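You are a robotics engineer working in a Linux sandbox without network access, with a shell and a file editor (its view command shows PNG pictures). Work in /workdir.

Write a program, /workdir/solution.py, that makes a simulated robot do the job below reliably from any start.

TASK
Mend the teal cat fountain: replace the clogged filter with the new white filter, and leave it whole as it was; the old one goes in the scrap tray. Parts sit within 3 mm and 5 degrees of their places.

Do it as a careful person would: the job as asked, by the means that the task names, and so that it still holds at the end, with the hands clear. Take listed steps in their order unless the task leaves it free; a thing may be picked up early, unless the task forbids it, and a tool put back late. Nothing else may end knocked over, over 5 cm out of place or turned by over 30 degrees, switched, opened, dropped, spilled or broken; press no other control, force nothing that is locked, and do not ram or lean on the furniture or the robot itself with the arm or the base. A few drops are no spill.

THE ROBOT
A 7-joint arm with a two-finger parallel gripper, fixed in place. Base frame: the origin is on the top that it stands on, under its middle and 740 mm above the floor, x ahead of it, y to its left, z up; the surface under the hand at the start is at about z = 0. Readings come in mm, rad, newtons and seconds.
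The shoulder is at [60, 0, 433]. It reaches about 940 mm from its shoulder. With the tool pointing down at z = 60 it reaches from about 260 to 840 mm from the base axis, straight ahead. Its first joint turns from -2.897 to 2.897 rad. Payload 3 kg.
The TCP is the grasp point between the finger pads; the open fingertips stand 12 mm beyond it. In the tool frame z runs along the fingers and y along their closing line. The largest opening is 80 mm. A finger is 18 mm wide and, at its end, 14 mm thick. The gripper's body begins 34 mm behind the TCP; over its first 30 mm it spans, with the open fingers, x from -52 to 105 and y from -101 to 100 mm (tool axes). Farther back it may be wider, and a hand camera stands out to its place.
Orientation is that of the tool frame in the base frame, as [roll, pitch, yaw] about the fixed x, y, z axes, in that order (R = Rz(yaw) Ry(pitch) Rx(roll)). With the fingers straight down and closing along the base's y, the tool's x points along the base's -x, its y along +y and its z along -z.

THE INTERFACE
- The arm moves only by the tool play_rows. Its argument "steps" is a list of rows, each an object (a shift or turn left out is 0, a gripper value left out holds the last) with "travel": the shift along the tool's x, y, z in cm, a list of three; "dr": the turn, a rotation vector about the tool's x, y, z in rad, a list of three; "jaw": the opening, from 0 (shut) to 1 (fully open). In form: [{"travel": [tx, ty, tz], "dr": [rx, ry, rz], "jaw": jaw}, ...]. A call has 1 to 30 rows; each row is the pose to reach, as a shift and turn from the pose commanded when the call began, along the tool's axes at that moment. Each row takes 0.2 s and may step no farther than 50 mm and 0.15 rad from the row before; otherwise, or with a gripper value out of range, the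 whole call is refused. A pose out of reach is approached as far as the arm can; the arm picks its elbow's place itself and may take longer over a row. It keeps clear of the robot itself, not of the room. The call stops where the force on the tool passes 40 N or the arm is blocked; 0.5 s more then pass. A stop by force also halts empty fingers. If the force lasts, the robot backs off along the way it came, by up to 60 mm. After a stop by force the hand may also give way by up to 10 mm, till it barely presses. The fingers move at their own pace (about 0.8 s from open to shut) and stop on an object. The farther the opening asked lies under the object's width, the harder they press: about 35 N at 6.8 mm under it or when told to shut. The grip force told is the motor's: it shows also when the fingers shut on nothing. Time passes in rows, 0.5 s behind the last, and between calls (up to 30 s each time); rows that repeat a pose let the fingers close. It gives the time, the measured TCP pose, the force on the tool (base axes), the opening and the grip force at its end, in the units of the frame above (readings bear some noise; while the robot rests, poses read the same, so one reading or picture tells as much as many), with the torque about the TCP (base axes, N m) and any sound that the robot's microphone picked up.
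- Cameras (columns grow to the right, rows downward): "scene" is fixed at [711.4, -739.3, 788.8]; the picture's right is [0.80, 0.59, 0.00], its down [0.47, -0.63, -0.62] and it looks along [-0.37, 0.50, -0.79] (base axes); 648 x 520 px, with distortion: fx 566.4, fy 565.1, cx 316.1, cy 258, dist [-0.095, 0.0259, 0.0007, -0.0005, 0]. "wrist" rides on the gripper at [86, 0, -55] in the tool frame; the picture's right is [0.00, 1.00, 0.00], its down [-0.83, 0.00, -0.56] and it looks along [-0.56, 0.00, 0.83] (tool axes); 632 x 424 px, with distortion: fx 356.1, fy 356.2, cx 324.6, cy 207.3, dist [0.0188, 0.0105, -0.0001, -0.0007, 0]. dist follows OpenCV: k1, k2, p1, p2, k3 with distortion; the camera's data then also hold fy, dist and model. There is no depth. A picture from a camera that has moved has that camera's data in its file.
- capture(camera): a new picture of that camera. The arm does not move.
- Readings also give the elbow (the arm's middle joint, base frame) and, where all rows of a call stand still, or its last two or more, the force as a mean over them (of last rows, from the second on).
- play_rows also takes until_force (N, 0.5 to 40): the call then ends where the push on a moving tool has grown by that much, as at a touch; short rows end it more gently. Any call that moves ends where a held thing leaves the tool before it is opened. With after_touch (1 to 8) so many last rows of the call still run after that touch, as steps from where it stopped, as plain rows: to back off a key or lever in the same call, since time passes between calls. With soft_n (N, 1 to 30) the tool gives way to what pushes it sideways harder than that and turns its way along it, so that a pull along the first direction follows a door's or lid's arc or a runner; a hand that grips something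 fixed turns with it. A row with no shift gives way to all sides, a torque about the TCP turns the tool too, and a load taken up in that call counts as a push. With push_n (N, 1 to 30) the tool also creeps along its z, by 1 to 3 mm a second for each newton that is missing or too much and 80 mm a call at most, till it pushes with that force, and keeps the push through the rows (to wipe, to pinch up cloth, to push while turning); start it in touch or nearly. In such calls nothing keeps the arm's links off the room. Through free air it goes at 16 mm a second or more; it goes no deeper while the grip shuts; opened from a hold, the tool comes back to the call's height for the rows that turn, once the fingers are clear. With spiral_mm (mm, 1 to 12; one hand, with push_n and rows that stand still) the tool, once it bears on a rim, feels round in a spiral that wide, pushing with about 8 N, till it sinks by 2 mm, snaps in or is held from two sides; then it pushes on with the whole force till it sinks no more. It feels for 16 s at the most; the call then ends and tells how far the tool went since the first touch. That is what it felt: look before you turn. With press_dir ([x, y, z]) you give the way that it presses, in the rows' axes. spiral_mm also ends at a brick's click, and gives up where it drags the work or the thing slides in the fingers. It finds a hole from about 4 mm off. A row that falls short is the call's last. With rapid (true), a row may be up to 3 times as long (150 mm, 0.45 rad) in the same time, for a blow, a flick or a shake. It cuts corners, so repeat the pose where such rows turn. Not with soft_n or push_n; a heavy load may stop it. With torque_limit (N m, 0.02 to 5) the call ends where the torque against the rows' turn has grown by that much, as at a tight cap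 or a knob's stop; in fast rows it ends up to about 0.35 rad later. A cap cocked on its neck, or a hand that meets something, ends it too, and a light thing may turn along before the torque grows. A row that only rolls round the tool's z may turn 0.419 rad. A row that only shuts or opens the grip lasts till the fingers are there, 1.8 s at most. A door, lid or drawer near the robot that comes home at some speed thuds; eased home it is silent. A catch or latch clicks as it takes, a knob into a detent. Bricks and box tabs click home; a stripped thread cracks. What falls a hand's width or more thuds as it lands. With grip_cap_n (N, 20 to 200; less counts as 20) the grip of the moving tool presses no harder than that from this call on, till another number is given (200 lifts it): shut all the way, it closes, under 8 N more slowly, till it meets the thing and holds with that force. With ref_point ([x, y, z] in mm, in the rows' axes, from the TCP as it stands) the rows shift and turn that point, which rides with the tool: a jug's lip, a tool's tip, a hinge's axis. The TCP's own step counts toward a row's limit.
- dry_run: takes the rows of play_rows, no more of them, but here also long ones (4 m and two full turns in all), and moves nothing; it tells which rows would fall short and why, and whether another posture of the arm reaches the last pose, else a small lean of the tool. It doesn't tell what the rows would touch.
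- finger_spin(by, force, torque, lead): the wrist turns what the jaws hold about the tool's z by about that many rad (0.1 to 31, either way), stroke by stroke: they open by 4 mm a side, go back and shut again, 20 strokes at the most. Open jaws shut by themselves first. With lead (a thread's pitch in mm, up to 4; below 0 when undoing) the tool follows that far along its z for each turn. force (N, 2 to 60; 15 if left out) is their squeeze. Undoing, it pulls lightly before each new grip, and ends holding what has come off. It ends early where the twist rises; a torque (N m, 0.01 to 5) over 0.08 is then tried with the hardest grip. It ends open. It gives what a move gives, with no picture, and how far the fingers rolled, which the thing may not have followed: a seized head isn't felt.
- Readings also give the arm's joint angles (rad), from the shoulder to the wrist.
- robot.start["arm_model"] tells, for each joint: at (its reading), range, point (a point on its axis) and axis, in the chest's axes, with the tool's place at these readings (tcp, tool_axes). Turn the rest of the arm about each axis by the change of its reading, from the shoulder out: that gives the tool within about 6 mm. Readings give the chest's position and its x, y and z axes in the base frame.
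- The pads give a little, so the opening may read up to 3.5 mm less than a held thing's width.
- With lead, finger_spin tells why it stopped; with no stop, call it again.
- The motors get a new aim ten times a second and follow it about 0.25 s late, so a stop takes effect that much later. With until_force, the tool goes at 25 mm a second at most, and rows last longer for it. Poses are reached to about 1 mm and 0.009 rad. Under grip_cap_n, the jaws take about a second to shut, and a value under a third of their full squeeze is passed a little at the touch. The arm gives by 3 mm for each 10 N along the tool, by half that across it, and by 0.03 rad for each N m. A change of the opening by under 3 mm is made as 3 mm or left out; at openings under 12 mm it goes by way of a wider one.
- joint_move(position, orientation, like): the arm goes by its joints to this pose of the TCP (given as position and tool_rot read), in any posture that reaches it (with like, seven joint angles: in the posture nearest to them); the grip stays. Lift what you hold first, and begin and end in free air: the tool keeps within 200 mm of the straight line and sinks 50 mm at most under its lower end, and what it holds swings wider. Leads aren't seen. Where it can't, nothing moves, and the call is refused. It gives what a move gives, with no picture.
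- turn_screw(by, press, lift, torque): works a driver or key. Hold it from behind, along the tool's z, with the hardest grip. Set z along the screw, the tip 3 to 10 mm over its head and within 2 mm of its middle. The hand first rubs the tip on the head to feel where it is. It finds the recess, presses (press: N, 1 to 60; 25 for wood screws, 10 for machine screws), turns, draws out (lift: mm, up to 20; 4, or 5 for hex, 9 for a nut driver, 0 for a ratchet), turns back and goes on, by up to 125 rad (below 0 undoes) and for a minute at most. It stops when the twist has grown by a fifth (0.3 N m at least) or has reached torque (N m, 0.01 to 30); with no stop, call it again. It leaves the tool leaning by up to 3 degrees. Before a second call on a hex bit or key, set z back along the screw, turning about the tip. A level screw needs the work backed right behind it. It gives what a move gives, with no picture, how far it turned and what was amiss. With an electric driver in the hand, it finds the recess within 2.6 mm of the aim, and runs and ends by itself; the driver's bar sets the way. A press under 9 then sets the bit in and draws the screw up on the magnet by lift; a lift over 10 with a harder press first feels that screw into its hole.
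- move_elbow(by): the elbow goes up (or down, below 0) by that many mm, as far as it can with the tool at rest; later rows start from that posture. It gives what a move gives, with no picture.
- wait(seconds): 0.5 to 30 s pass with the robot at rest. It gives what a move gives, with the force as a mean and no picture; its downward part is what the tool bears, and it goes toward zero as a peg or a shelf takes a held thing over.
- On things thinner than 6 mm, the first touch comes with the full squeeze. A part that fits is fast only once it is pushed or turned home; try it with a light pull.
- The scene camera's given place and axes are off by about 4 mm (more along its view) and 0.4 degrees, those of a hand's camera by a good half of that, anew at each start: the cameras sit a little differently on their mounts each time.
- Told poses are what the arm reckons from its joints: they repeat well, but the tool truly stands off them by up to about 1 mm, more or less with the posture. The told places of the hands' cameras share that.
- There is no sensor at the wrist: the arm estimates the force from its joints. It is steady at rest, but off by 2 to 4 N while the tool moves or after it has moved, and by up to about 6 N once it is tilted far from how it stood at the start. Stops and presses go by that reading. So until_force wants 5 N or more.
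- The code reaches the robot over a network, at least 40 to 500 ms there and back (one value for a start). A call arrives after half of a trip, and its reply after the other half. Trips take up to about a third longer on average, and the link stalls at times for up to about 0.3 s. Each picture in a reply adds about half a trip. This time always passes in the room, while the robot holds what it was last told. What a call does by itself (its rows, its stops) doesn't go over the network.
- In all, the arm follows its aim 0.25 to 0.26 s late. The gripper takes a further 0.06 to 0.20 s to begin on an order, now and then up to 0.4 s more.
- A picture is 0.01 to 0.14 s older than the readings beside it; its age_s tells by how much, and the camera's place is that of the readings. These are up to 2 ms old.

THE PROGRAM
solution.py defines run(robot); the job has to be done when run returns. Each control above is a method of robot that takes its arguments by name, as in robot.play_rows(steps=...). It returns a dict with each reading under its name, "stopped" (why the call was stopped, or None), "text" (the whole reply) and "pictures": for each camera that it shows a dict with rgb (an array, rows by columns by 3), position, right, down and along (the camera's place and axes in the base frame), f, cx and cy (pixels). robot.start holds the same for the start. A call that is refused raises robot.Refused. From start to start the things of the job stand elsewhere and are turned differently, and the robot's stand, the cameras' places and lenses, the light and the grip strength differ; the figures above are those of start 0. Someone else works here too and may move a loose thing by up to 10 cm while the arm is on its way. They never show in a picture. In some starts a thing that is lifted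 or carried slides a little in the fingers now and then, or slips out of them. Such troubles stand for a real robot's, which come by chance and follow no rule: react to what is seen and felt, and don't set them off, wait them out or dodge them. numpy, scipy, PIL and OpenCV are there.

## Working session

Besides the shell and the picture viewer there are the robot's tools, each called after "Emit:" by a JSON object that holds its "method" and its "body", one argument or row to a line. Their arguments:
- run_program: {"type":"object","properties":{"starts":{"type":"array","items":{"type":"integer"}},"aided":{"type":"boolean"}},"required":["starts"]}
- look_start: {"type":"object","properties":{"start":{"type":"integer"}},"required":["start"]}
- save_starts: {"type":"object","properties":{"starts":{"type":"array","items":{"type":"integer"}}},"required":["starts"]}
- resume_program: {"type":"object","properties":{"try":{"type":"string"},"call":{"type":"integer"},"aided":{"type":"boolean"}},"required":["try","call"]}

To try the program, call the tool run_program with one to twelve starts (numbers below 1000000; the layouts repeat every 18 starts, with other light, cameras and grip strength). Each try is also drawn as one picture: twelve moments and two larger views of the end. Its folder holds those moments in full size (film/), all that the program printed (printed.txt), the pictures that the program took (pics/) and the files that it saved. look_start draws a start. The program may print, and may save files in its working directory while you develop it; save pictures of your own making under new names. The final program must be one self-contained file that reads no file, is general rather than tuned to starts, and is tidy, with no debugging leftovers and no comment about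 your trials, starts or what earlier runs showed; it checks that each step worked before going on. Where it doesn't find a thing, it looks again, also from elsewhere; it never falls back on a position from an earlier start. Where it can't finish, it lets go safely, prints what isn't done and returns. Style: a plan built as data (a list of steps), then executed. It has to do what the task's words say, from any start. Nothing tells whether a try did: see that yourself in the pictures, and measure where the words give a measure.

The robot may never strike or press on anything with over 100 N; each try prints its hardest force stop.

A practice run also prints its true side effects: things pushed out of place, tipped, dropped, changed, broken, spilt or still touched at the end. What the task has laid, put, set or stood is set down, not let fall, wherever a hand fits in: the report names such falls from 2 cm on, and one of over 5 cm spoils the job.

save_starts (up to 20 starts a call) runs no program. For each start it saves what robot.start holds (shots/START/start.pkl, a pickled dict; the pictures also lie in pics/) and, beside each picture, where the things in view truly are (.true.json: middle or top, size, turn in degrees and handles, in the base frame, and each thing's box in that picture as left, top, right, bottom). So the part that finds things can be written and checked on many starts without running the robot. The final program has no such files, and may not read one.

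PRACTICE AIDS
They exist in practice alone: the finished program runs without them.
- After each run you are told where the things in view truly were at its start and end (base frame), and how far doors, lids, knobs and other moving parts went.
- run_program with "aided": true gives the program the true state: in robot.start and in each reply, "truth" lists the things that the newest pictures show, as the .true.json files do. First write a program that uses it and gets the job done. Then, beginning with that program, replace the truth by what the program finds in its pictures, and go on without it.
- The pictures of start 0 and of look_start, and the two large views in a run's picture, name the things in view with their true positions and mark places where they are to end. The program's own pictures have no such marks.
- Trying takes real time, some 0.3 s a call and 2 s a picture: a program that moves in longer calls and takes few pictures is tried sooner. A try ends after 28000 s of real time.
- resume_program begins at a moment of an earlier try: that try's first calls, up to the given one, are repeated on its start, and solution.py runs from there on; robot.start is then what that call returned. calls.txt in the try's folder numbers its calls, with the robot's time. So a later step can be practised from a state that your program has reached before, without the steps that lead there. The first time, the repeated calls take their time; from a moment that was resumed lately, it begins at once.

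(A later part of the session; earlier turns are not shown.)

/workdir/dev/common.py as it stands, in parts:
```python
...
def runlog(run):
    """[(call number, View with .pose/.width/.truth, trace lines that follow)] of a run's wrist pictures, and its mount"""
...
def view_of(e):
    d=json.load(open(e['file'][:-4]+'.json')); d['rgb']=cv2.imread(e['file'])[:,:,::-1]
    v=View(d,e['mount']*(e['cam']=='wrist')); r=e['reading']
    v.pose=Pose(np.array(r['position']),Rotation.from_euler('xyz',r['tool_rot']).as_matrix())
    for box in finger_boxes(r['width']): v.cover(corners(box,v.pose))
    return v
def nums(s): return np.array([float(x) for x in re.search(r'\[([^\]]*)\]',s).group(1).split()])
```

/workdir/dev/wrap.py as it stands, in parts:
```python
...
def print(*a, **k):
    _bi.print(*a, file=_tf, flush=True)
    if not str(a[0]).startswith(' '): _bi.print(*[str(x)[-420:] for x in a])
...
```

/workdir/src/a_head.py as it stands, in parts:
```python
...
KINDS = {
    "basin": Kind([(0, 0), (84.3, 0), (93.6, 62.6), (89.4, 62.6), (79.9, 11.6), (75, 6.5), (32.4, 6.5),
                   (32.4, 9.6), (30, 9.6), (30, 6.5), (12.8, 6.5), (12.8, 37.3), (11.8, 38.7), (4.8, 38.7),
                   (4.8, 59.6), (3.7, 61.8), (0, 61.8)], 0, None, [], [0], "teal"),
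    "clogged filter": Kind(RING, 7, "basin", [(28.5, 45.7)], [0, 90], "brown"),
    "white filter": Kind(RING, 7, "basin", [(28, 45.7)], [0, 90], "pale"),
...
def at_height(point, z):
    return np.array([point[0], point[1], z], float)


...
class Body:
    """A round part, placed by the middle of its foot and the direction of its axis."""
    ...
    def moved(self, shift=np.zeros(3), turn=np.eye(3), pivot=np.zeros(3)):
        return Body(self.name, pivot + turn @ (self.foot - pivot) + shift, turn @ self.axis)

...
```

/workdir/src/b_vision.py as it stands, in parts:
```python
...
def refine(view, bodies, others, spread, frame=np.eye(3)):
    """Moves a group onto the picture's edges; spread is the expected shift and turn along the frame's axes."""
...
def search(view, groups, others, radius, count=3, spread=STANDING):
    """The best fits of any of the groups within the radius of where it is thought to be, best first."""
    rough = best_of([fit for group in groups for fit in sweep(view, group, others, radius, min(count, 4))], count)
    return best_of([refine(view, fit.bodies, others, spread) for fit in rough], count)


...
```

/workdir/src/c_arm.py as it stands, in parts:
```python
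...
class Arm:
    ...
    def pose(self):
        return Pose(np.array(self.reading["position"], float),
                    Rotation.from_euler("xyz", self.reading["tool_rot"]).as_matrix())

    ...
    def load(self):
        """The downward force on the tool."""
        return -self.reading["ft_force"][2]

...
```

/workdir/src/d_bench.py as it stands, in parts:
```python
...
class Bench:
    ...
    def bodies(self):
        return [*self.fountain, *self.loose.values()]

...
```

```bash
cd /workdir && cat src/e_job.py
```

```text
# ---------------------------------------------------------------- the job

HOVER = 50      # a part is looked at from this far before the grip
OVER = 25       # a held part passes this far over other things
SPARE = 24      # the fingers stand this much wider than the part that they come for
SEEN = 0.33     # the least agreement that counts as seeing a part
CLEAR = 0.43    # the same where it is not known just where the part is
SURE = 0.55     # an agreement that ends the search for a better one
ASKEW = 0.06    # a part that is tilted more than this in the fingers is set down and taken anew
LEANS = np.arange(0, 2.3, 0.1)
TURNS = sorted(np.radians(range(-180, 180, 15)), key=abs)


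class Job:
    """The steps of the plan, and the looking and handling that they are made of."""

    def __init__(self, robot):
        self.arm = Arm(robot)
        self.bench = Bench(self.arm.shoulder)
        self.mount = np.zeros(6)
        self.yaw = heading(self.arm.aim.axes)
        self.held, self.hold_width = None, None

    # -------- moving

    def crowding(self, pose, boxes, clouds):
        """A cost for how near the arm comes to things at this pose; infinite where it would touch."""
        if min(corners(box, pose)[:, 2].min() for box in boxes) < 2:
            return np.inf
        gaps = [self.arm.gap(pose, boxes, cloud) for cloud in clouds]
        return np.inf if min(gaps) < 1 else sum(max(0, 30 - gap) ** 2 for gap in gaps)

    def best_pose(self, place, opening, leans, yaws=None):
        """Of the poses place(yaw, lean), the least leaned and least crowded in reach: its cost, yaw and lean."""
        boxes, clouds = hand_boxes(opening), self.bench.clouds()
        best = (np.inf, None, None)
        for size in leans:
            for yaw, lean in product(yaws or self.yaw + np.array(TURNS), {size, -size}):
                cost = 120 * abs(wrap(yaw - self.yaw))
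                if cost < best[0] and self.arm.reaches(place(yaw, lean)):
                    best = min(best, (cost + self.crowding(place(yaw, lean), boxes, clouds), yaw, lean),
                               key=lambda option: option[0])
            if best[0] < np.inf:
                break
        return best

    def move(self, poses, opening=None):
        arrived = self.arm.follow(poses, opening)
        if not arrived and not self.arm.reading["stopped"] and span(self.arm.pose, poses[-1])[0] < 20:
            arrived = self.arm.follow(line(self.arm.aim, poses[-1]))
        self.check_grip()
        if not arrived:
            raise Trouble(f"the arm did not get there ({self.arm.reading['stopped'] or 'out of reach'})")

    def rise(self, by):
        self.move(line(self.arm.aim, shifted(self.arm.aim, UP * by)))

    def travel(self, goal, opening=None):
        """Goes to the pose, as low as it can while well clear of everything."""
        boxes, points = hand_boxes(opening or self.arm.width), np.concatenate(self.bench.clouds())
        if self.held:
            boxes = np.concatenate([boxes, [[self.held.cloud.min(0), self.held.cloud.max(0) + 8 * UP]]])
        for height in np.arange(max(self.arm.aim.position[2], goal.position[2]), 420, 10):
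            route = self.arm.route(goal, height)
            if all(self.arm.gap(pose, boxes, points) > 15 for pose in route if pose.position[2] > height - 1):
                break
        self.move(route, opening)

    def overlook(self, point, height, turn=0.0):
        """A pose in easy reach from which the hand camera looks down on the point."""
        distance, direction = self.arm.polar(point)
        place = self.arm.shoulder + np.clip(distance, 345, 700) * spin(UP * direction)[:, 0]
        return Pose(at_height(place, height), pointing(direction + turn))

    # -------- looking

    def carried(self):
        """The held part where it is now."""
        pose = self.arm.pose
        return self.held.moved(pose.position, pose.axes)

    def glance(self, camera="wrist"):
        view = self.arm.look(camera, self.mount * (camera == "wrist"))
        for box in finger_boxes(self.arm.width):
            view.cover(corners(box, self.arm.pose))
        return self.bench.take_in(view)

    def besides(self, *names):
        """The known bodies that may hide those named."""
        return [body for body in self.bench.bodies if body.name not in names] + ([self.carried()] if self.held else [])

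    def spot_fountain(self, view, near, radius):
        group = [body.moved(at_height(near - self.bench.fountain[0].foot, 0)) for body in self.bench.fountain]
        others = self.besides(*[body.name for body in group])
        fits = search(view, [group], others, 20)
        if not fits or fits[0].score < SURE:
            fits = best_of(fits + search(view, [group], others, radius), 1)
        if not fits or fits[0].score < SEEN:
            return False
        self.bench.fountain = [old.moved(at_height(new.foot - old.foot, 0))
                               for old, new in zip(self.bench.fountain, fits[0].bodies)]
        return True

    def spot_tray(self, view, near, radius):
        tray = find_tray(view, near, radius + 80)
        if tray is not None:
            self.bench.tray = tray
        return tray is not None

    def fit_part(self, view, guesses, radius, count, spread):
        """The fits of a part that have its colour, best first; weak ones where it was not found are left out."""
        others = self.besides(guesses[0].name)
        fits = search(view, [[guess] for guess in guesses], others, radius, count, spread)
        vacant = self.bench.vacant[guesses[0].name]
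        return [fit for fit in fits if fit.score > SEEN and colouring(view, fit.bodies[0]) > 0.4
                and all(np.linalg.norm(fit.bodies[0].middle - point) > 15 or fit.score > SURE for point in vacant)]

    def spot_standing(self, name, view, near, radius):
        for fit in self.fit_part(view, [Body(name, at_height(near, 0))], radius, 5, STANDING)[:1]:
            if fit.score > CLEAR:
                self.bench.put(fit.bodies[0])
                return True
        return False

    def spot_fallen(self, name, view, near, radius):
        """Looks for the part at rest on the table, then anyhow on or in the fountain."""
        seat, rests = self.bench.seat(name).foot, KINDS[name].rests
        stages = [(resting(name, near, 0, rests), radius)]
        if np.linalg.norm((seat - near)[:2]) < 250:
            floors = [floor for floor in (6.5, 26, 46, 60, 76, 94) if floor < self.bench.top]
            stages += [([Body(name, seat + UP * z) for z in range(0, 40, 4)], 6)]
            stages += [(resting(name, seat, floor, rests), 90) for floor in floors]
            stages += [(resting(name, seat, floor, range(12, 170, 13)), 90) for floor in floors]
        fits = []
        for count, (guesses, reach) in enumerate(stages):
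            fits = best_of(fits + self.fit_part(view, guesses, reach, 10, TUMBLED), 1)
            if fits and fits[0].score > SURE and count:
                break
        if fits and fits[0].score > CLEAR:
            self.bench.put(fits[0].bodies[0])
            return True
        return False

    def hunt(self, what, spot, near):
        """Looks for a thing from three sides of the place, then all over the table, till spot finds it."""
        places = [(near, 230, turn) for turn in (0, 1.3, -1.3)]
        for distance, turn in ((350, 0), (350, -0.7), (620, -0.5), (620, 0), (620, 0.5), (350, 0.7)):
            point = at_height(self.arm.shoulder, 0) + spin(UP * (self.arm.polar(near)[1] + turn))[:, 0] * distance
            if self.bench.bare[np.linalg.norm(self.bench.plan.points - point, axis=2) < 100].mean() > 0.4:
                places.append((point, 330, 0))
        for count, (point, height, turn) in enumerate(places):
            self.travel(self.overlook(point, height, turn), None if self.held else FULL_OPEN)
            if spot(self.glance(), point, 1.2 * height) or (count % 3 == 2 and spot(self.glance("scene"), near, 600)):
                return
        raise Trouble(f"the {what} was not found")

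    def find_fountain(self, view):
        """Finds the fountain anew and tells whether it still stands where it was."""
        before = self.bench.fountain[0].foot
        if self.spot_fountain(view, before, 130):
            return np.linalg.norm(self.bench.fountain[0].foot - before) < 15
        self.hunt("fountain", self.spot_fountain, before)
        return False

    def find_part(self, name, view):
        """Finds the part anew and tells whether it still lies as it did."""
        if self.bench.mounted(name):
            return self.find_fountain(view)
        before = self.bench.body(name)
        standing = not before.tilt and not before.foot[2]
        fits = self.fit_part(view, [before, before.flipped()], 20, 6, STANDING if standing else TUMBLED)
        if fits and fits[0].score > CLEAR:
            self.bench.put(fits[0].bodies[0])
        else:
            self.bench.lose(before)
            if not self.spot_fallen(name, view, before.middle, 130):
                self.bench.vacant[name].append(before.middle)
                self.hunt(name, partial(self.spot_fallen, name), before.middle)
                return False
        after = self.bench.body(name)
        return after.axis @ before.axis > 0.99 and np.linalg.norm(after.middle - before.middle) < 20

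    def measure(self, body, view, radius=6):
        """The part's own fit near where it should be, free to tilt a little, or None."""
        fits = search(view, [[body]], self.besides(body.name), radius, 3, (4, 4, 3, 0.05, 0.05, 0.05))
        return fits[0].bodies[0] if fits and fits[0].score > SEEN else None

    def measure_held(self, view):
        """Notes how the part lies in the fingers now."""
        pose = self.arm.pose
        fit = fit_held(view, self.carried(), pose)
        if fit.score > SEEN:
            self.held = fit.bodies[0].moved(-pose.position).moved(turn=pose.axes.T)

    # -------- handling

    def check_grip(self):
        stop = self.arm.reading["stopped"] or ""
        if self.held and (self.arm.width < self.hold_width - 5 or "left the tool" in stop):
            part, self.held = self.carried(), None
            self.bench.lose(part)
            raise Trouble(f"the {part.name} slipped out of the fingers")

    def plan_grip(self, body):
        """How to take the part across its axis: a function from the part to the tool's pose, its width, the opening."""
        def place(part, yaw, lean, height, rise, slant):
            return Pose(part.point(height) + rise * UP, pointing(yaw, slant + lean))

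        slant, footward = min(body.tilt, 0.4) * (body.tilt > 0.12), bearing(-body.axis)
        ways = [([footward], slant), ([footward + np.pi], -slant)] if np.sin(body.tilt) > 0.12 else [(None, slant)]
        grips = sorted(body.kind.grips, key=lambda grip: -body.point(grip[0])[2] - 8 * (grip is body.kind.grips[0]))
        for (yaws, slant), (height, width), rise, spare in product(ways, grips, (0, 4, 8), (SPARE, SPARE / 2)):
            pose_for, opening = partial(place, height=height, rise=rise, slant=slant), min(width + spare, FULL_OPEN)
            _, yaw, lean = self.best_pose(partial(pose_for, body), opening, LEANS[:6], yaws)
            if yaw is not None:
                return partial(pose_for, yaw=yaw, lean=lean), width, opening
        raise Trouble(f"the hand cannot get at the {body.name}")

    def approach(self, name):
        """Brings the open fingers round the part; gives the part as seen just before, and its width there."""
        if self.bench.body(name) is None:
            self.hunt(name, partial(self.spot_fallen, name), self.bench.lost[name])
        for _ in range(5):
            pose_for, width, opening = self.plan_grip(self.bench.body(name))
            self.travel(backed(pose_for(self.bench.body(name)), HOVER), opening)
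            view = self.glance()
            if self.find_part(name, view):
                if self.crowding(pose_for(self.bench.body(name)), hand_boxes(opening), self.bench.clouds()) < np.inf:
                    break
        else:
            raise Trouble(f"the {name} does not stay put")
        body = self.bench.body(name)
        if self.bench.mounted(name):
            body = self.measure(body, view) or body
        pose = pose_for(body)
        for force in (6, 9):
            self.arm.feel(backed(pose, min(HOVER - 4, span(self.arm.aim, pose)[0])), pose, 4.8, opening, force)
            if span(self.arm.pose, pose)[0] < 3:
                return body, width
        self.move(line(self.arm.aim, backed(pose, HOVER)))
        raise Trouble(f"the fingers met something on their way to the {name}")

    def pick(self, name):
        """Grips the part as it lies, by degrees so as not to jolt it, and draws it off its seat."""
        body, width = self.approach(name)
        self.arm.heard = ""
        for opening in (width + 3, width - 2, 0):
            self.arm.grip(opening)
        if abs(self.arm.width - width) > 4:
            self.let_go(width + SPARE)
            raise Trouble(f"the fingers missed the {name}")
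        pose, load = self.arm.pose, self.arm.load
        part = body.moved(-pose.position).moved(turn=pose.axes.T)
        self.held, self.hold_width = Body(name, part.foot * [1, 0, 1], part.axis * [1, 0, 1]), self.arm.width
        self.bench.remove(name)
        base = self.arm.aim
        self.move([shifted(base, UP * z) for z in (2, 4, 6, 8, 8, 8)])
        if self.arm.load - load > 7:
            self.move([shifted(base, UP * z) for z in (6, 4, 2, 1, 0, 0)])
            self.let_go(width + SPARE)
            self.bench.fountain.append(body)
            raise Trouble(f"the {name} does not come off")

    def take(self, name):
        """Ends holding the part upright; one that has fallen over or turned in the fingers is stood up first."""
        for _ in range(6):
            if not self.held:
                self.pick(name)
            if abs(self.held_lean()) < ASKEW:
                return
            self.stand()
        raise Trouble(f"the {name} could not be stood up")

    def held_lean(self):
        """The lean of the tool at which the held part is upright."""
        return np.arctan2(-self.held.axis[0], -self.held.axis[2])

    def standing(self, point, yaw, lean):
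        """The tool's pose that rests the held part on the point, that far from upright."""
        axes = pointing(yaw, self.held_lean() + lean)
        part = self.held.moved(turn=axes)
        return Pose(point - at_height(part.foot, part.bottom), axes)

    def hover(self, point, height, leans):
        """Brings the held part to that height over the point, and looks at it and at what is below."""
        _, yaw, lean = self.best_pose(partial(self.standing, point), self.hold_width + 14, leans)
        if yaw is None:
            raise Trouble(f"the hand cannot get the {self.held.name} there")
        self.travel(shifted(self.standing(point, yaw, lean), UP * (height - point[2])))
        view = self.glance()
        self.measure_held(view)
        return view, partial(self.standing, yaw=yaw, lean=lean)

    def lower(self, goal):
        """Lowers the held part till it bears on something, and tells how far above the goal that is."""
        for force in (6, 9):
            start = Pose(at_height(goal.position, self.arm.aim.position[2] - 1), goal.axes)
            self.arm.feel(start, shifted(goal, -3 * UP), 2.5, force=force)
            self.check_grip()
            short = self.arm.pose.position[2] - goal.position[2]
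            if short < 2:
                break
        return short

    def push_home(self, goal):
        """Lowers the held part to the goal, working it in where it needs that, and tells whether it went home."""
        def home():
            if self.held.name in SNAPS:
                return "snap" in self.arm.heard
            return self.arm.pose.position[2] - goal.position[2] < 2

        self.arm.heard = ""
        self.lower(goal)
        for force in (16, 24, 30) if self.held.name in SNAPS else (10, 10):
            if not home():
                self.arm.work_in(force)
                self.check_grip()
        return home()

    def let_go(self, opening=None):
        """Opens the fingers and draws the hand back."""
        self.held = None
        self.arm.grip(opening or self.arm.width + 14)
        self.move(line(self.arm.aim, backed(self.arm.aim, HOVER)))

    def free_spot(self):
        """A place on the bare table, near the fountain, where the held part can be set down most nearly upright."""
        room, points = self.bench.room()[::4, ::4].ravel(), self.bench.plan.points[::4, ::4].reshape(-1, 3)
        reach = np.linalg.norm((points - self.arm.shoulder)[:, :2], axis=1)
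        costs = (0.3 * np.maximum(self.held.radius + 50 + self.held.height - room, 0) ** 2
                 + 0.2 * np.maximum(np.abs(reach - 540) - 150, 0) ** 2
                 + np.linalg.norm(points - self.bench.fountain[0].foot, axis=1))
        costs[room < self.held.radius + 22] = np.inf
        for lean in LEANS[LEANS > abs(self.held_lean()) - 1.35]:
            best, least = None, np.inf
            for i in np.argsort(costs)[:100]:
                if costs[i] < least:
                    cost = costs[i] + self.best_pose(partial(self.standing, points[i]), self.hold_width + SPARE, [lean])[0]
                    best, least = (points[i], cost) if cost < least else (best, least)
            if best is not None:
                return best, lean
        raise Trouble(f"there is no room for the {self.held.name}")

    def stand(self):
        """Sets the held part down on the bare table and sees how it stands."""
        name, (spot, lean) = self.held.name, self.free_spot()
        _, pose_for = self.hover(spot, OVER, [lean])
        if self.lower(pose_for(spot)) > 5:
            self.bench.block(spot, 60)
            self.rise(HOVER)
            raise Trouble(f"something is in the way of the {name}")
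        part = self.carried()
        self.bench.put(Body(name, at_height(part.foot, 0)))
        self.let_go()
        if part.tilt > 0.3:
            self.bench.lose(part)
            self.hunt(name, partial(self.spot_fallen, name), part.middle)
        else:
            self.find_part(name, self.glance())

    def tray_spot(self):
        """The tray's middle, or a little nearer where that is hard to reach."""
        middle = at_height(self.bench.tray, TRAY_FLOOR)
        distance, direction = self.arm.polar(middle)
        return middle - np.clip(distance - 750, 0, 14) * spin(UP * direction)[:, 0]

    # -------- steps

    def survey(self):
        """Finds the leaflet, the fountain, the tray and the white filter from afar."""
        views = [View(self.arm.robot.start["pictures"][camera]) for camera in ("scene", "wrist")]
        self.bench.leaflet = find_leaflet(views)
        for view in views:
            self.bench.take_in(view)
        middle = at_height(self.arm.aim.position, 0)
        self.rise(max(320 - self.arm.aim.position[2], 0))
        self.bench.fountain = [Body(name, middle + UP * KINDS[name].seat) for name in WHOLE]
        for what, spot in (("fountain", self.spot_fountain), ("tray", self.spot_tray),
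                           ("white filter", partial(self.spot_standing, "white filter"))):
            near = self.bench.fountain[0].foot
            if not any(spot(view, near, 750) for view in views):
                self.hunt(what, spot, near)

    def calibrate(self):
        """Finds how the hand camera sits on its mount, from three sides of the fountain."""
        basin = self.bench.fountain[0].foot
        self.yaw, views = self.arm.polar(basin)[1], []
        side = 1.2 if wrap(heading(self.arm.aim.axes) - self.yaw) > 0 else -1.2
        for turn in (side, 0, -side):
            self.travel(self.overlook(basin, 185, turn))
            views.append(self.glance())
        score, mount, fountain = max((calibrate(views, self.bench.fountain, depth) for depth in range(-8, 9, 4)),
                                     key=lambda result: result[0])
        if score < CLEAR:
            self.hunt("fountain", self.spot_fountain, basin)
            raise Trouble("the fountain was not where it had been seen")
        self.mount, self.bench.fountain = mount, fountain

    def set_aside(self, name):
        """Stands the part on the bare table."""
        self.take(name)
        self.stand()

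    def scrap(self, name):
        """Stands the part in the scrap tray."""
        self.take(name)
        for _ in range(4):
            before = self.tray_spot()
            view, pose_for = self.hover(before, 60, LEANS[:7])
            if not self.spot_tray(view, before, 130):
                self.hunt("tray", self.spot_tray, before)
            elif np.linalg.norm(self.tray_spot() - before) < 25:
                break
        else:
            raise Trouble("the tray does not stay put")
        if self.lower(pose_for(self.tray_spot())) > 5:
            self.rise(HOVER)
            raise Trouble("something is in the way in the tray")
        part = Body(name, at_height(self.carried().foot, TRAY_FLOOR))
        self.bench.put(part)
        self.let_go()
        self.find_part(name, self.glance())
        if not self.bench.in_tray(self.bench.body(name).middle):
            raise Trouble(f"the {name} is not in the tray")

    def fit(self, name):
        """Sets the part on its seat in the fountain."""
        for _ in range(5):
            self.take(name)
            view, pose_for = self.hover(self.bench.seat(name).foot, self.bench.top + OVER, [0])
            if self.find_fountain(view) and abs(self.held_lean()) < ASKEW:
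                break
        else:
            raise Trouble(f"the {name} could not be lined up")
        seat = self.bench.seat(name)
        if not self.push_home(pose_for(seat.foot)):
            self.rise(self.bench.top + OVER - self.carried().foot[2])
            raise Trouble(f"the {name} did not go home")
        self.bench.fountain.append(Body(name, at_height(self.carried().foot, seat.foot[2])))
        self.let_go()
        view = self.glance()
        self.find_fountain(view)
        seat, part = self.bench.seat(name), self.measure(self.bench.body(name), view)
        if part is None or np.linalg.norm(part.middle - seat.middle) > 3 or part.tilt > 0.08:
            self.bench.lose(seat)
            raise Trouble(f"the {name} does not sit right")
        self.bench.fountain[-1] = Body(name, at_height(part.middle, seat.foot[2]))

    def withdraw(self):
        """Takes the hand clear and sees that the fountain is whole."""
        self.travel(self.overlook(self.bench.fountain[0].foot, 230), FULL_OPEN)
        self.find_fountain(self.glance())

    def give_up(self):
        """Sets down what the hand holds, if need be right where it is, and takes the hand clear."""
        with suppress(Trouble):
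            if self.held:
                self.stand()
        with suppress(Trouble):
            if self.held:
                self.lower(shifted(self.arm.aim, -UP * self.carried().bottom))
                self.let_go()
        with suppress(Trouble):
            self.rise(max(230 - self.arm.aim.position[2], 0))


Step = namedtuple("Step", "words action parts")
PLAN = [
    Step("find the things", Job.survey, ()),
    Step("calibrate the hand camera", Job.calibrate, ()),
    Step("take off the spout", Job.set_aside, ("spout",)),
    Step("take off the dish", Job.set_aside, ("dish",)),
    Step("take off the riser pipe", Job.set_aside, ("riser pipe",)),
    Step("take off the pump cover", Job.set_aside, ("pump cover",)),
    Step("put the clogged filter in the scrap tray", Job.scrap, ("clogged filter",)),
    Step("fit the white filter", Job.fit, ("white filter",)),
    Step("fit the pump cover", Job.fit, ("pump cover",)),
    Step("fit the riser pipe", Job.fit, ("riser pipe",)),
    Step("fit the dish", Job.fit, ("dish",)),
    Step("fit the spout", Job.fit, ("spout",)),
    Step("take the hand clear", Job.withdraw, ()),
]
ATTEMPTS = 5


def attempt(job, step):
    """Carries out a step, beginning anew after each trouble, and tells whether it got done."""
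    for _ in range(ATTEMPTS):
        try:
            step.action(job, *step.parts)
            return True
        except Trouble as trouble:
            print(f"While trying to {step.words}: {trouble}.")
    return False


def run(robot):
    job = Job(robot)
    for number, step in enumerate(PLAN):
        if not attempt(job, step):
            job.give_up()
            print("Not done: " + "; ".join(left.words for left in PLAN[number:]) + ".")
            return
    print("The fountain is whole with the white filter in it; the clogged one is in the scrap tray.")
```

View /workdir/start0/pics/000_scene.png

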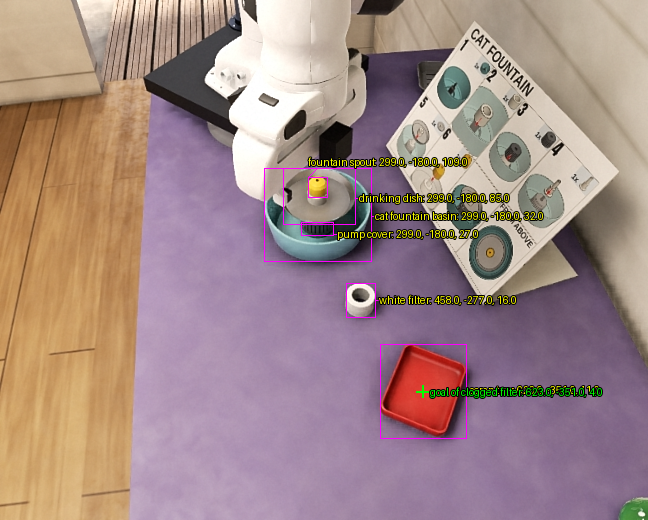

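```bash
cd /workdir && cat dev/common.py dev/sumr.py dev/sp1.py && ls dev runs | head -150 && python dev/sumr.py 022 | head -120
```

```text
import sys, glob, pickle, json, time, os
src=''.join(open(f).read() for f in sorted(glob.glob('/workdir/src/*.py')))
exec(compile(src,'sol','exec'))
np.set_printoptions(precision=2,suppress=True,linewidth=200)
def things(s):
    o={}
    for k in (s%18,s%18+18):
        for c in ('scene','wrist'):
            for t in json.load(open(f'/workdir/shots/{k}/pics/000_{c}.true.json'))['things']: o[t['name']]=t
    return o
def draw(v,bodies,scale=1,crop=None,text=''):
    im=cv2.resize(v.rgb[:,:,::-1],None,fx=scale,fy=scale,interpolation=cv2.INTER_CUBIC if scale>=1 else cv2.INTER_AREA)
    for b in bodies:
        p,n=b.edges(v,[o for o in bodies if o is not b]); uv=v.project(p)
        for u in (uv[v.shows(uv)]+.5)*scale-.5: cv2.circle(im,(int(round(u[0]*16)),int(round(u[1]*16))),int(max(8,16*scale/3)),(0,0,255),-1,cv2.LINE_AA,4)
    if crop: im=im[int(crop[1]*scale):int(crop[3]*scale),int(crop[0]*scale):int(crop[2]*scale)].copy()
    cv2.putText(im,text,(4,14),0,0.45,(0,255,255),1)
    return im
def tile(ims,cols,out='/workdir/pics/a.png'):
    h=max(i.shape[0] for i in ims); w=max(i.shape[1] for i in ims); rows=(len(ims)+cols-1)//cols
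    W=np.zeros((rows*h,cols*w,3),np.uint8)
    for k,i in enumerate(ims): W[k//cols*h:k//cols*h+i.shape[0],k%cols*w:k%cols*w+i.shape[1]]=i
    cv2.imwrite(out,W)

def pic(run, n):
    f=glob.glob(f'/workdir/runs/{run}/pics/{n:03d}_*.png')[0]
    d=json.load(open(f[:-4]+'.json')); d['rgb']=cv2.imread(f)[:,:,::-1]; return d
def tool_pose(d):
    cam=np.array([d['right'],d['down'],d['along']]).T
    C=np.array([[0,1,0],[-0.8270,0,-0.5622],[-0.5622,0,0.8270]]).T
    R=Rotation.from_matrix(cam@C.T).as_matrix()
    return Pose(np.array(d['position'])-R@[86,0,-55],R)
def wview(run,n,width=80,mount=np.zeros(6)):
    d=pic(run,n); v=View(d,mount); v.pose=tool_pose(d)
    for box in finger_boxes(width): v.cover(corners(box,v.pose))
    return v

import re
def runlog(run):
    """[(call number, View with .pose/.width/.truth, trace lines that follow)] of a run's wrist pictures, and its mount"""
    log=pickle.load(open(f'/workdir/runs/{run}/log.pkl','rb'))
    T=open(f'/workdir/runs/{run}/trace.txt').read().split('\n')
    cal=[re.match(r'\s+calibrate (\S+) \[([^\]]*)\] \[([^\]]*)\]',l) for l in T]; cal=max((c for c in cal if c),key=lambda c:float(c.group(1)))
    mount=np.r_[[float(x) for x in cal.group(2).split()],np.radians([float(x)/10 for x in cal.group(3).split()])]
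    files=sorted(f for f in glob.glob(f'/workdir/runs/{run}/pics/*.png'))[2:]
    caps=[i for i,c in enumerate(log) if c[0]=='capture']
    out=[]
    for i,f in zip(caps,files):
        k=next(n for n,l in enumerate(T) if l.startswith('  #%d pic'%i)); lines=[]
        for l in T[k+1:]:
            if l.startswith('  #'): break
            lines.append(l)
        r=next(c[2] for c in log[i::-1] if 'position' in c[2])
        out.append(dict(n=i,file=f,lines=lines,reading=r,truth=log[i][2].get('truth'),cam=log[i][1]['camera'],mount=mount))
    return out
def view_of(e):
    d=json.load(open(e['file'][:-4]+'.json')); d['rgb']=cv2.imread(e['file'])[:,:,::-1]
    v=View(d,e['mount']*(e['cam']=='wrist')); r=e['reading']
    v.pose=Pose(np.array(r['position']),Rotation.from_euler('xyz',r['tool_rot']).as_matrix())
    for box in finger_boxes(r['width']): v.cover(corners(box,v.pose))
    return v
def nums(s): return np.array([float(x) for x in re.search(r'\[([^\]]*)\]',s).group(1).split()])
import sys,glob,re,pickle,numpy as np
for r in sorted(glob.glob(f'/workdir/runs/{sys.argv[1]}_*'),key=lambda r:int(r.split('start')[1])):
    L=open(r+'/trace.txt').read().split('\n'); out=[]; mq=0
    for l in L:
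        if l.startswith(' STEP'): out.append('|'+l.split()[-1][:2] if 'put the' not in l else '|scr')
        elif l.startswith('  #') and ' pic ' not in l:
            h=re.search(r"'heard': '([^']*)'",l); n=re.search(r' n(\d+) ',l).group(1)
            q=[float(x) for x in re.search(r' q \[([^\]]*)\]',l).group(1).split()]; mq=max(mq,abs(q[2]),abs(q[4]))
            if 'push_n' in l:
                w=re.search(r"first touch': \[([^\]]*)\]",l); out.append('SP%s(%s)'%(re.search(r"push_n': (\d+)",l).group(1),w.group(1).replace(' ','') if w else ''))
            if h and not(h.group(1)=='pop' and n=='6'): out.append(h.group(1)+('@n'+n if 'pop' in h.group(1) else ''))
            if 'leant' in l: out.append('LEANT')
            if 'out of reach' in l: out.append('OOR')
        elif 'lower short' in l:
            v=float(l.split()[2])
            if v>1.9: out.append('s%.0f'%v)
        elif 'HELD' in l:
            m=re.search(r'\[([^\]]*)\] lean (\S+) agree (\S+)',l); f=[float(x) for x in m.group(1).split()]
            if abs(float(m.group(2)))>2 or float(m.group(3))<0.42 or abs(f[0])>2.5 or min(abs(f[2]-g) for g in (14,16,28,29,30,42))>2.5: out.append('H%s/%s/%s'%(f,m.group(2),m.group(3)))
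        elif l and not l.startswith(' ') and not l.startswith('The fountain is'): out.append('!!'+l.split(':')[-1][-40:])
    print(r.split('_')[-1],'q%.1f'%mq,' '.join(out[2:]))
from common import *
ims=[]
for run in ('022_start3','022_start15','022_start1'):
    for e in runlog(run):
        for l in e['lines']:
            if 'HELD spout' in l and any('basin' in x for x in e['lines']):
                v=view_of(e); b=Body('spout',nums(l),[0,0,-1]).moved(v.pose.position,v.pose.axes); c=v.project(b.middle).astype(int)
                ims.append(draw(v,[b],3,(c[0]-85,c[1]-85,c[0]+85,c[1]+85),run))
            if 'r20 spout' in l and len(ims)%2==0:
                v=view_of(e); b=Body('spout',nums(l)); c=v.project(b.middle).astype(int)
                ims.append(draw(v,[b],4,(c[0]-64,c[1]-64,c[0]+64,c[1]+64),run))
tile(ims,3)
dev:
ba.pkl
ba.py
common.py
ds8.py
e1.py
e2.py
e3.py
e4.py
e5.py
lay.py
lib0.py
m1.py
m2.py
mont.py
prof.py
sp1.py
sumr.py
t1.py
t2.py
t3.py
t4.py
t5.py
t6.py
v0.py
vis.py
wrap.py
x1.py
x2.py
x3.py
x4.py

runs:
002_start5
003_start5
004_start5
005_start5
006_start5
007_start5
008_start5
010_start5
011_start0
011_start1
011_start6
011_start7
012_start0
013_start0
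014_start0
014_start1
014_start10
014_start11
014_start12
014_start13
014_start14
014_start2
014_start3
014_start4
014_start8
014_start9
015_start0
016_start0
016_start12
016_start13
016_start18
016_start36
016_start54
016_start72
017_start13
018_start13
019_start0
019_start12
019_start13
019_start18
019_start30
019_start31
019_start36
019_start48
019_start54
019_start66
020_start0
021_start10
022_start0
022_start1
022_start10
022_start15
022_start16
022_start17
022_start2
022_start3
022_start5
022_start6
022_start7
022_start8
start0 q0.8 |sp pop@n2 |di |pi |co |scr |fi H[-0.8, 0.2, 28.8]/0.0/0.41 |co snap |pi snap |di |sp s2 SP16(-0.3,0.2,-1.1) snap |cl
start1 q0.8 |sp |di |pi |co |scr |fi |co SP16(0.2,-1.3,0.1) SP24(-0.2,-1.4,-1.3) snap |pi SP16(0.0,-1.1,-1.3) snap |di |sp s10 SP16(-0.1,0.0,-1.3) snap |cl
start2 q1.0 |sp |di |pi |co |scr |fi |co SP16(-0.2,-0.3,-0.9) snap |pi SP16(-0.2,-0.1,-1.1) snap |di |sp SP16(0.0,-1.1,0.3) SP24(-1.1,-1.0,-1.6) snap |cl
start3 q1.9 |sp |di |pi |co |scr |fi |co SP16(0.3,-1.7,-1.1) snap |pi SP16(-0.1,-1.3,-1.1) snap |di |sp s10 SP16(-0.6,-0.8,-9.7) snap |cl
start5 q0.7 !!fountain was not where it had been seen. |sp |di |pi |co |scr |fi |co SP16(-0.3,-0.2,-0.9) snap |pi SP16(-1.0,-1.1,-1.1) snap |di |sp SP16(-0.3,-0.6,-1.0) snap |cl
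start6 q0.4 |sp |di H[-0.6, 0.1, 18.7]/-0.1/0.79 |pi |co |scr |fi H[6.0, 0.4, 26.8]/11.5/0.62 |co SP16(-1.1,-1.3,0.1) SP24(-0.1,-0.3,-1.0) snap |pi H[-0.4, -0.5, 55.3]/0.0/0.58 SP16(0.2,-0.2,-1.0) snap |di |sp SP16(-0.1,-0.6,-1.0) snap |cl
start7 q1.1 |sp |di |pi |co |scr H[0.7, 0.1, 33.4]/0.1/0.56 |fi OOR !!he arm did not get there (out of reach). OOR !!he arm did not get there (out of reach). OOR !!he arm did not get there (out of reach). OOR !!he arm did not get there (out of reach). OOR !!he arm did not get there (out of reach). !!ish; fit the spout; take the hand clear.
start8 q0.3 |sp |di H[-0.0, -0.3, 19.4]/-0.1/0.84 |pi |co |scr |fi |co SP16(-0.2,0.0,-1.2) snap |pi SP16(-0.3,-1.9,0.1) SP24(-0.8,0.6,-1.3) snap |di |sp snap |cl
start10 q0.7 |sp |di |pi |co |scr |fi |co SP16(-0.8,-1.3,0.1) SP24(-0.2,0.0,-1.2) snap |pi SP16(0.5,-1.8,-1.1) snap |di |sp SP16(0.4,-0.7,0.1) SP24(-0.5,0.3,-1.0) snap |cl
start15 q1.3 |sp |di |pi |co |scr |fi |co SP16(0.4,-1.1,0.0) SP24(-0.5,-1.0,-1.1) snap |pi SP16(0.0,-1.3,-1.1) snap |di |sp s11 SP16(-0.6,-1.3,-10.4) snap |cl
start16 q0.7 |sp |di |pi !!e riser pipe slipped out of the fingers. |co |scr |fi H[0.6, 0.1, 26.8]/0.3/0.41 |co SP16(0.3,-1.4,0.0) SP24(-0.7,-0.3,-1.1) snap |pi SP16(-0.8,1.0,-0.2) SP24(0.9,-1.1,-1.9) snap |di |sp SP16(-0.2,-1.3,-1.1) snap |cl
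start17 q0.8 |sp |di |pi |co |scr |fi |co SP16(0.4,-1.6,0.0) SP24(-1.3,-0.5,-1.1) snap |pi SP16(0.7,-1.6,-1.2) snap |di |sp SP16(0.0,-0.6,-1.0) snap |cl
```

```bash
cd /workdir && python - <<'E'
import json
for s in (0,3):
  for c in ('scene','wrist'):
    d=json.load(open(f'shots/{s}/pics/000_{c}.true.json'))
    print(s,c,[k for k in d if k!='things'])
    for t in d['things']: print('  ',t)
E
ls runs/022_start1; cat runs/022_start1/printed.txt | tail -20; head -40 runs/022_start7/trace.txt | cut -c1-220
```

```text
0 scene ['time_s']
   {'name': 'cat fountain basin', 'centre': [299.0, -180.0, 32.0], 'size': [184.0, 184.0, 63.0], 'yaw': -76.0, 'tilt': 0, 'foot_top_z': [0.0, 63.0], 'box': [264, 168, 371, 261]}
   {'name': 'white filter', 'centre': [458.0, -277.0, 16.0], 'size': [45.0, 45.0, 32.0], 'yaw': -38.0, 'tilt': 0, 'foot_top_z': [0.0, 32.0], 'box': [346, 283, 375, 317]}
   {'name': 'drinking dish', 'centre': [299.0, -180.0, 85.0], 'size': [129.0, 129.0, 20.0], 'yaw': -76.0, 'tilt': 0, 'foot_top_z': [75.0, 95.0], 'box': [283, 168, 355, 224]}
   {'name': 'pump cover', 'centre': [299.0, -180.0, 27.0], 'size': [56.0, 56.0, 39.0], 'yaw': -76.0, 'tilt': 0, 'foot_top_z': [7.0, 46.0], 'box': [301, 222, 333, 235]}
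   {'name': 'fountain spout', 'centre': [299.0, -180.0, 109.0], 'size': [32.0, 32.0, 24.0], 'yaw': -76.0, 'tilt': 0, 'foot_top_z': [97.0, 121.0], 'box': [308, 177, 327, 197]}
   {'name': 'scrap', 'top': [623.0, -351.0, 4.0], 'size': [114.0, 94.0], 'yaw': 102.0}
   {'name': 'scrap tray', 'centre': [623.0, -351.0, 11.0], 'size': [120.0, 100.0, 22.0], 'yaw': 102.0, 'tilt': 0, 'foot_top_z': [0.0, 22.0], 'box': [380, 344, 466, 438]}
0 wrist ['time_s']
   {'name': 'cat fountain basin', 'centre': [299.0, -180.0, 32.0], 'size': [184.0, 184.0, 63.0], 'yaw': -76.0, 'tilt': 0, 'foot_top_z': [0.0, 63.0], 'box': [417, -18, 662, 77]}
   {'name': 'white filter', 'centre': [458.0, -277.0, 16.0], 'size': [45.0, 45.0, 32.0], 'yaw': -38.0, 'tilt': 0, 'foot_top_z': [0.0, 32.0], 'box': [359, 103, 408, 157]}
   {'name': 'drinking dish', 'centre': [299.0, -180.0, 85.0], 'size': [129.0, 129.0, 20.0], 'yaw': -76.0, 'tilt': 0, 'foot_top_z': [75.0, 95.0], 'box': [472, -18, 653, 46]}
   {'name': 'pump cover', 'centre': [299.0, -180.0, 27.0], 'size': [56.0, 56.0, 39.0], 'yaw': -76.0, 'tilt': 0, 'foot_top_z': [7.0, 46.0]}
   {'name': 'fountain spout', 'centre': [299.0, -180.0, 109.0], 'size': [32.0, 32.0, 24.0], 'yaw': -76.0, 'tilt': 0, 'foot_top_z': [97.0, 121.0]}
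   {'name': 'scrap', 'top': [623.0, -351.0, 4.0], 'size': [114.0, 94.0], 'yaw': 102.0}
   {'name': 'scrap tray', 'centre': [623.0, -351.0, 11.0], 'size': [120.0, 100.0, 22.0], 'yaw': 102.0, 'tilt': 0, 'foot_top_z': [0.0, 22.0], 'box': [262, 207, 365, 284]}
3 scene ['time_s']
   {'name': 'cat fountain basin', 'centre': [143.0, 520.0, 32.0], 'size': [184.0, 184.0, 63.0], 'yaw': -81.0, 'tilt': 0, 'foot_top_z': [0.0, 63.0], 'box': [299, 306, 399, 383]}
   {'name': 'white filter', 'centre': [163.0, 297.0, 16.0], 'size': [45.0, 45.0, 32.0], 'yaw': 177.0, 'tilt': 0, 'foot_top_z': [0.0, 32.0], 'box': [357, 277, 379, 300]}
   {'name': 'drinking dish', 'centre': [143.0, 520.0, 85.0], 'size': [129.0, 129.0, 20.0], 'yaw': -81.0, 'tilt': 0, 'foot_top_z': [75.0, 95.0], 'box': [314, 299, 386, 344]}
   {'name': 'pump cover', 'centre': [143.0, 520.0, 27.0], 'size': [56.0, 56.0, 39.0], 'yaw': -81.0, 'tilt': 0, 'foot_top_z': [7.0, 46.0], 'box': [333, 341, 364, 360]}
   {'name': 'fountain spout', 'centre': [143.0, 520.0, 109.0], 'size': [32.0, 32.0, 24.0], 'yaw': -81.0, 'tilt': 0, 'foot_top_z': [97.0, 121.0], 'box': [341, 302, 359, 321]}
   {'name': 'scrap', 'top': [361.0, 256.0, 4.0], 'size': [114.0, 94.0], 'yaw': -60.0}
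   {'name': 'leaflet', 'centre': [490.0, 572.0, 133.0], 'size': [420.0, 193.0, 265.0], 'yaw': -101.0, 'tilt': 0, 'foot_top_z': [0.0, 265.0], 'box': [46, 174, 272, 418]}
   {'name': 'scrap tray', 'centre': [361.0, 256.0, 11.0], 'size': [120.0, 100.0, 22.0], 'yaw': -60.0, 'tilt': 0, 'foot_top_z': [0.0, 22.0], 'box': [267, 249, 316, 285]}
3 wrist ['time_s']
   {'name': 'cat fountain basin', 'centre': [143.0, 520.0, 32.0], 'size': [184.0, 184.0, 63.0], 'yaw': -81.0, 'tilt': 0, 'foot_top_z': [0.0, 63.0], 'box': [322, -15, 575, 95]}
   {'name': 'white filter', 'centre': [163.0, 297.0, 16.0], 'size': [45.0, 45.0, 32.0], 'yaw': 177.0, 'tilt': 0, 'foot_top_z': [0.0, 32.0], 'box': [133, -14, 203, 24]}
   {'name': 'drinking dish', 'centre': [143.0, 520.0, 85.0], 'size': [129.0, 129.0, 20.0], 'yaw': -81.0, 'tilt': 0, 'foot_top_z': [75.0, 95.0], 'box': [363, -15, 555, 68]}
   {'name': 'pump cover', 'centre': [143.0, 520.0, 27.0], 'size': [56.0, 56.0, 39.0], 'yaw': -81.0, 'tilt': 0, 'foot_top_z': [7.0, 46.0]}
   {'name': 'fountain spout', 'centre': [143.0, 520.0, 109.0], 'size': [32.0, 32.0, 24.0], 'yaw': -81.0, 'tilt': 0, 'foot_top_z': [97.0, 121.0], 'box': [450, -13, 487, -6]}
   {'name': 'scrap', 'top': [361.0, 256.0, 4.0], 'size': [114.0, 94.0], 'yaw': -60.0}
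   {'name': 'leaflet', 'centre': [490.0, 572.0, 133.0], 'size': [420.0, 193.0, 265.0], 'yaw': -101.0, 'tilt': 0, 'foot_top_z': [0.0, 265.0], 'box': [245, 181, 662, 433]}
   {'name': 'scrap tray', 'centre': [361.0, 256.0, 11.0], 'size': [120.0, 100.0, 22.0], 'yaw': -60.0, 'tilt': 0, 'foot_top_z': [0.0, 22.0], 'box': [107, 129, 240, 237]}
calls.txt
film
film.png
log.pkl
pics
printed.txt
solution.py
trace.txt
The fountain is whole with the white filter in it; the clogged one is in the scrap tray.
 STEP find the things
    find_leaflet [377.  579.    4.7] 0.8s
  #1 t2  n2  p [25.6, 486.4, 320.5] rot [3.14, 0.0, -3.14] q [ 1.6 -0.   0.   2.4  0.   0.8  1.6] F [ 1.5 -0.3 -0.4] w 79.9  
    search n1 r20 basin [ 35.9 487.8   0. ] tilt 0.0 head -44 col 0.00 [0.02, 0.02, 0.02] 0.2s
    search n1 r750 basin [198.8 655.2  -0. ] tilt 0.0 head 57 col 0.51 [0.7, 0.14, 0.14] 1.2s
    find_tray [229.8 428.2   0.3] 0.5s
    search n1 r750 white filter [488.8  21.1   0. ] tilt 0.0 head -5 col 0.57 [0.43, 0.3, 0.3] 0.6s
 STEP calibrate the hand camera
  #2 t9  n17  p [199.3, 655.0, 184.9] rot [3.14, -0.0, -2.98] q [ 1.4  0.7 -0.1  1.7  0.1  0.7  1.2] F [0.7 0.7 1. ] w 79.9  
  #3 pic wrist
  #4 t13  n15  p [198.0, 655.3, 184.9] rot [-3.14, 0.0, -1.78] q [ 1.2  0.7  0.2  1.7 -0.2  0.7  0.1] F [0.9 0.  0.8] w 79.9  
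  #5 pic wrist
  #6 t17  n15  p [198.8, 655.0, 185.3] rot [-3.14, -0.0, -0.58] q [ 1.   0.7  0.4  1.7 -0.4  0.8 -1. ] F [ 1.3 -0.9  0.4] w 79.9  
  #7 pic wrist
    search n1 r20 basin [199.6 652.3   1.7] tilt 0.0 head -78 col 0.24 [0.35, 0.35, 0.31] 0.4s
    search n1 r20 basin [200.2 646.5   1.4] tilt 0.0 head -29 col 0.14 [0.41, 0.38, 0.34] 0.4s
    search n1 r20 basin [204.8 646.    2.2] tilt 0.0 head 17 col 0.09 [0.41, 0.33, 0.3] 0.4s
    calibrate 0.48 [-0.3  2.1 -2.6] [ 1.5 -4.9 -3.1] 1.6s
    search n1 r20 basin [201.  651.1   2. ] tilt 0.0 head -155 col 0.24 [0.77, 0.43, 0.42] 0.4s
    search n1 r20 basin [201.9 647.5   2. ] tilt 0.0 head 159 col 0.14 [0.79, 0.46, 0.36] 0.4s
    search n1 r20 basin [205.5 647.    2. ] tilt 0.0 head -107 col 0.11 [0.84, 0.84, 0.52] 0.4s
    calibrate 0.77 [-1.7  1.2 -0.7] [-0.1 -0.1  0.8] 1.5s
    search n1 r20 basin [203.2 651.5  -1.2] tilt 0.0 head -102 col 0.24 [0.77, 0.52, 0.47] 0.4s
    search n1 r20 basin [202.4 649.7  -1.2] tilt 0.0 head 146 col 0.14 [0.79, 0.5, 0.46] 0.4s
    search n1 r20 basin [203.7 648.2  -1.2] tilt 0.0 head -138 col 0.11 [0.85, 0.81, 0.54] 0.4s
    calibrate 0.77 [-1.7  1.2 -0.7] [-0.1 -0.1  0.8] 1.6s
    search n1 r20 basin [203.5 652.4  -2.4] tilt 0.0 head -45 col 0.24 [0.45, 0.36, 0.34] 0.4s
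    search n1 r20 basin [203.1 650.1  -2.4] tilt 0.0 head 130 col 0.15 [0.48, 0.36, 0.36] 0.4s
    search n1 r20 basin [203.5 649.8  -2. ] tilt 0.0 head -149 col 0.12 [0.48, 0.47, 0.38] 0.4s
    calibrate 0.77 [-1.7  1.2 -0.7] [-0.1 -0.2  0.8] 1.5s
    search n1 r20 basin [201.2 652.7  -1.1] tilt 0.0 head -16 col 0.25 [0.31, 0.31, 0.28] 0.4s
    search n1 r20 basin [201.8 647.2  -0.7] tilt 0.0 head 74 col 0.17 [0.31, 0.3, 0.29] 0.4s
    search n1 r20 basin [205.6 648.7  -0.9] tilt 0.0 head 178 col 0.14 [0.33, 0.33, 0.31] 0.5s
    calibrate 0.32 [-0.8  1.8  8.5] [-4.3 -2.1 -1.4] 1.7s
 STEP take off the spout
    plan_grip spout [204.1 649.9  96.9] tilt 0.0 head 0 {'height': 14.0, 'rise': 0.0, 'slant': 0.0, 'yaw': 1.36, 'lean': 0.0} 0.0s
  #8 t30  n17  p [203.7, 650.2, 161.3] rot [3.14, 0.0, -1.78] q [ 1.2  0.7  0.2  1.7 -0.2  0.7  0.1] F [ 1.3 -0.5 -0.4] w 55.0  
  #9 pic wrist
    search n1 r20 basin [204.1 650.   -0.1] tilt 0.0 head 147 col 0.20 [0.79, 0.79, 0.53] 0.4s
    search n1 r6 spout [203.9 650.2  97. ] tilt 0.8 head -50 col 1.00 [0.74, 0.73, 0.71] 0.1s
```

```bash
cd /workdir && cat > dev/yaws.py <<'E'
import sys,glob,re,numpy as np
for r in sorted(glob.glob(f'/workdir/runs/{sys.argv[1]}_*'),key=lambda r:int(r.split('start')[1])):
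    L=open(r+'/trace.txt').read().split('\n'); net={}; cur=None; yaw=None; held=None
    for l in L:
        m=re.search(r'rot \[(\S+), (\S+), (\S+)\]',l)
        if m: yaw=float(m.group(3))
        if 'plan_grip' in l:
            cur=l.split('[')[0].replace('plan_grip','').strip(); g=float(re.search(r"'yaw': (\S+),",l).group(1)); held=True
        if 'lower short' in l and held:
            net[cur]=net.get(cur,0)+(yaw+np.pi-g); held=False
    print(r.split('_')[-1],{k[:5]:round(np.degrees((v+np.pi)%(2*np.pi)-np.pi)) for k,v in net.items()})
E
python dev/yaws.py 022; cat shots/0/pics/000_scene.json | head -50; ls pics | head -30
```

```text
start0 {'spout': 0, 'dish': 0, 'riser': 0, 'pump ': 0, 'clogg': 15, 'white': -165}
start1 {'spout': 0, 'dish': 0, 'riser': 0, 'pump ': 0, 'clogg': -180, 'white': -30}
start2 {'spout': 0, 'dish': 1, 'riser': 0, 'pump ': 0, 'clogg': 1, 'white': 15}
start3 {'spout': 0, 'dish': 1, 'riser': 15, 'pump ': 0, 'clogg': -15, 'white': -180}
start5 {'spout': 1, 'dish': 0, 'riser': 0, 'pump ': 0, 'clogg': 60, 'white': -120}
start6 {'spout': 0, 'dish': 0, 'riser': 0, 'pump ': 0, 'clogg': 45, 'white': 0}
start7 {'spout': 0, 'dish': 0, 'riser': 0, 'pump ': 0, 'clogg': 0}
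start8 {'spout': 0, 'dish': 0, 'riser': 0, 'pump ': 16, 'clogg': -30, 'white': 0}
start10 {'spout': -1, 'dish': 0, 'riser': 0, 'pump ': 0, 'clogg': 75, 'white': 0}
start15 {'spout': 0, 'dish': 0, 'riser': 0, 'pump ': 0, 'clogg': 45, 'white': -15}
start16 {'spout': 0, 'dish': -1, 'riser': 60, 'pump ': 0, 'clogg': 0, 'white': -105}
start17 {'spout': 0, 'dish': 0, 'riser': 0, 'pump ': 0, 'clogg': 30, 'white': -90}
{"position": [711.4, -739.3, 788.8], "right": [0.8044, 0.5941, 0.0], "down": [0.4664, -0.6315, -0.6194], "along": [-0.368, 0.4982, -0.7851], "f": 566.4, "cx": 316.1, "cy": 258.0, "fy": 565.1, "dist": [-0.095, 0.0259, 0.0007, -0.0005, 0], "model": "radial", "age_s": 0.032}a.png
leaf17.png
m0.png
m1.png
m2.png
w0.png
```

```bash
cd /workdir && cat > dev/sp2.py <<'E'
from common import *
from scipy.optimize import minimize
H=[];S=[]
for r in sorted(glob.glob('/workdir/runs/022_*')):
    run=os.path.basename(r)
    for e in runlog(run):
        for l in e['lines']:
            if 'HELD spout' in l:
                v=view_of(e); H.append((v,Body('spout',nums(l),[0,0,-1]).moved(v.pose.position,v.pose.axes)))
            if 'r20 spout' in l and len(S)<12 and e['n']>60:
                S.append((view_of(e),Body('spout',at_height(nums(l),0))))
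print(len(H),len(S))
def setp(p):
    R,h1,r2,h2,r3,h3=p
    KINDS['spout']=KINDS['spout']._replace(profile=[(7.5,0),(R,0),(R,h1),(r2,h2),(r3,h3),(r3,12),(7.5,12)])
def ev(p,show=False):
    setp(p); f=[];s=[]
    for v,b in H:
        fit=refine(v,[Body('spout',b.foot,b.axis)],[],(2,.5,2,.003,.003,.003),v.pose.axes)
        f.append([*(fit.bodies[0].foot-v.pose.position)@v.pose.axes,fit.score])
    for v,b in S:
        fit=refine(v,[Body('spout',b.foot)],[],(5,5,3,1e-4,1e-4,1e-4)); s.append([*(fit.bodies[0].foot-b.foot),fit.score])
    f=np.array(f);s=np.array(s)
    if show: print(p,'held',np.median(f,0),f.std(0),'stand',np.median(s,0),s.std(0))
    return -(f[:,3].mean()+s[:,3].mean())
p=np.array([16,15.3,13,20.4,2.7,23.5])
ev(p,1); ev(p*1.009,1)
best=ev(p)
for step in (0.8,0.4,0.2):
    for it in range(2):
        for i in range(1,6):
            for sg in (1,-1):
                q=p.copy(); q[i]+=sg*step; c=ev(q)
                if c<best: best,p=c,q; break
    ev(p,1)
E
time PYTHONPATH=$PYTHONPATH:dev python dev/sp2.py
```

```text
Traceback (most recent call last):
  File "/workdir/dev/sp2.py", line 11, in <module>
    S.append((view_of(e),Body('spout',at_height(nums(l),0))))
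                                      ~~~~~~~~~^^^^^^^^^^^
  File "sol", line 70, in at_height
IndexError: index 0 is out of bounds for axis 0 with size 0

real	0m1.106s
user	0m1.081s
sys	0m0.118s
```

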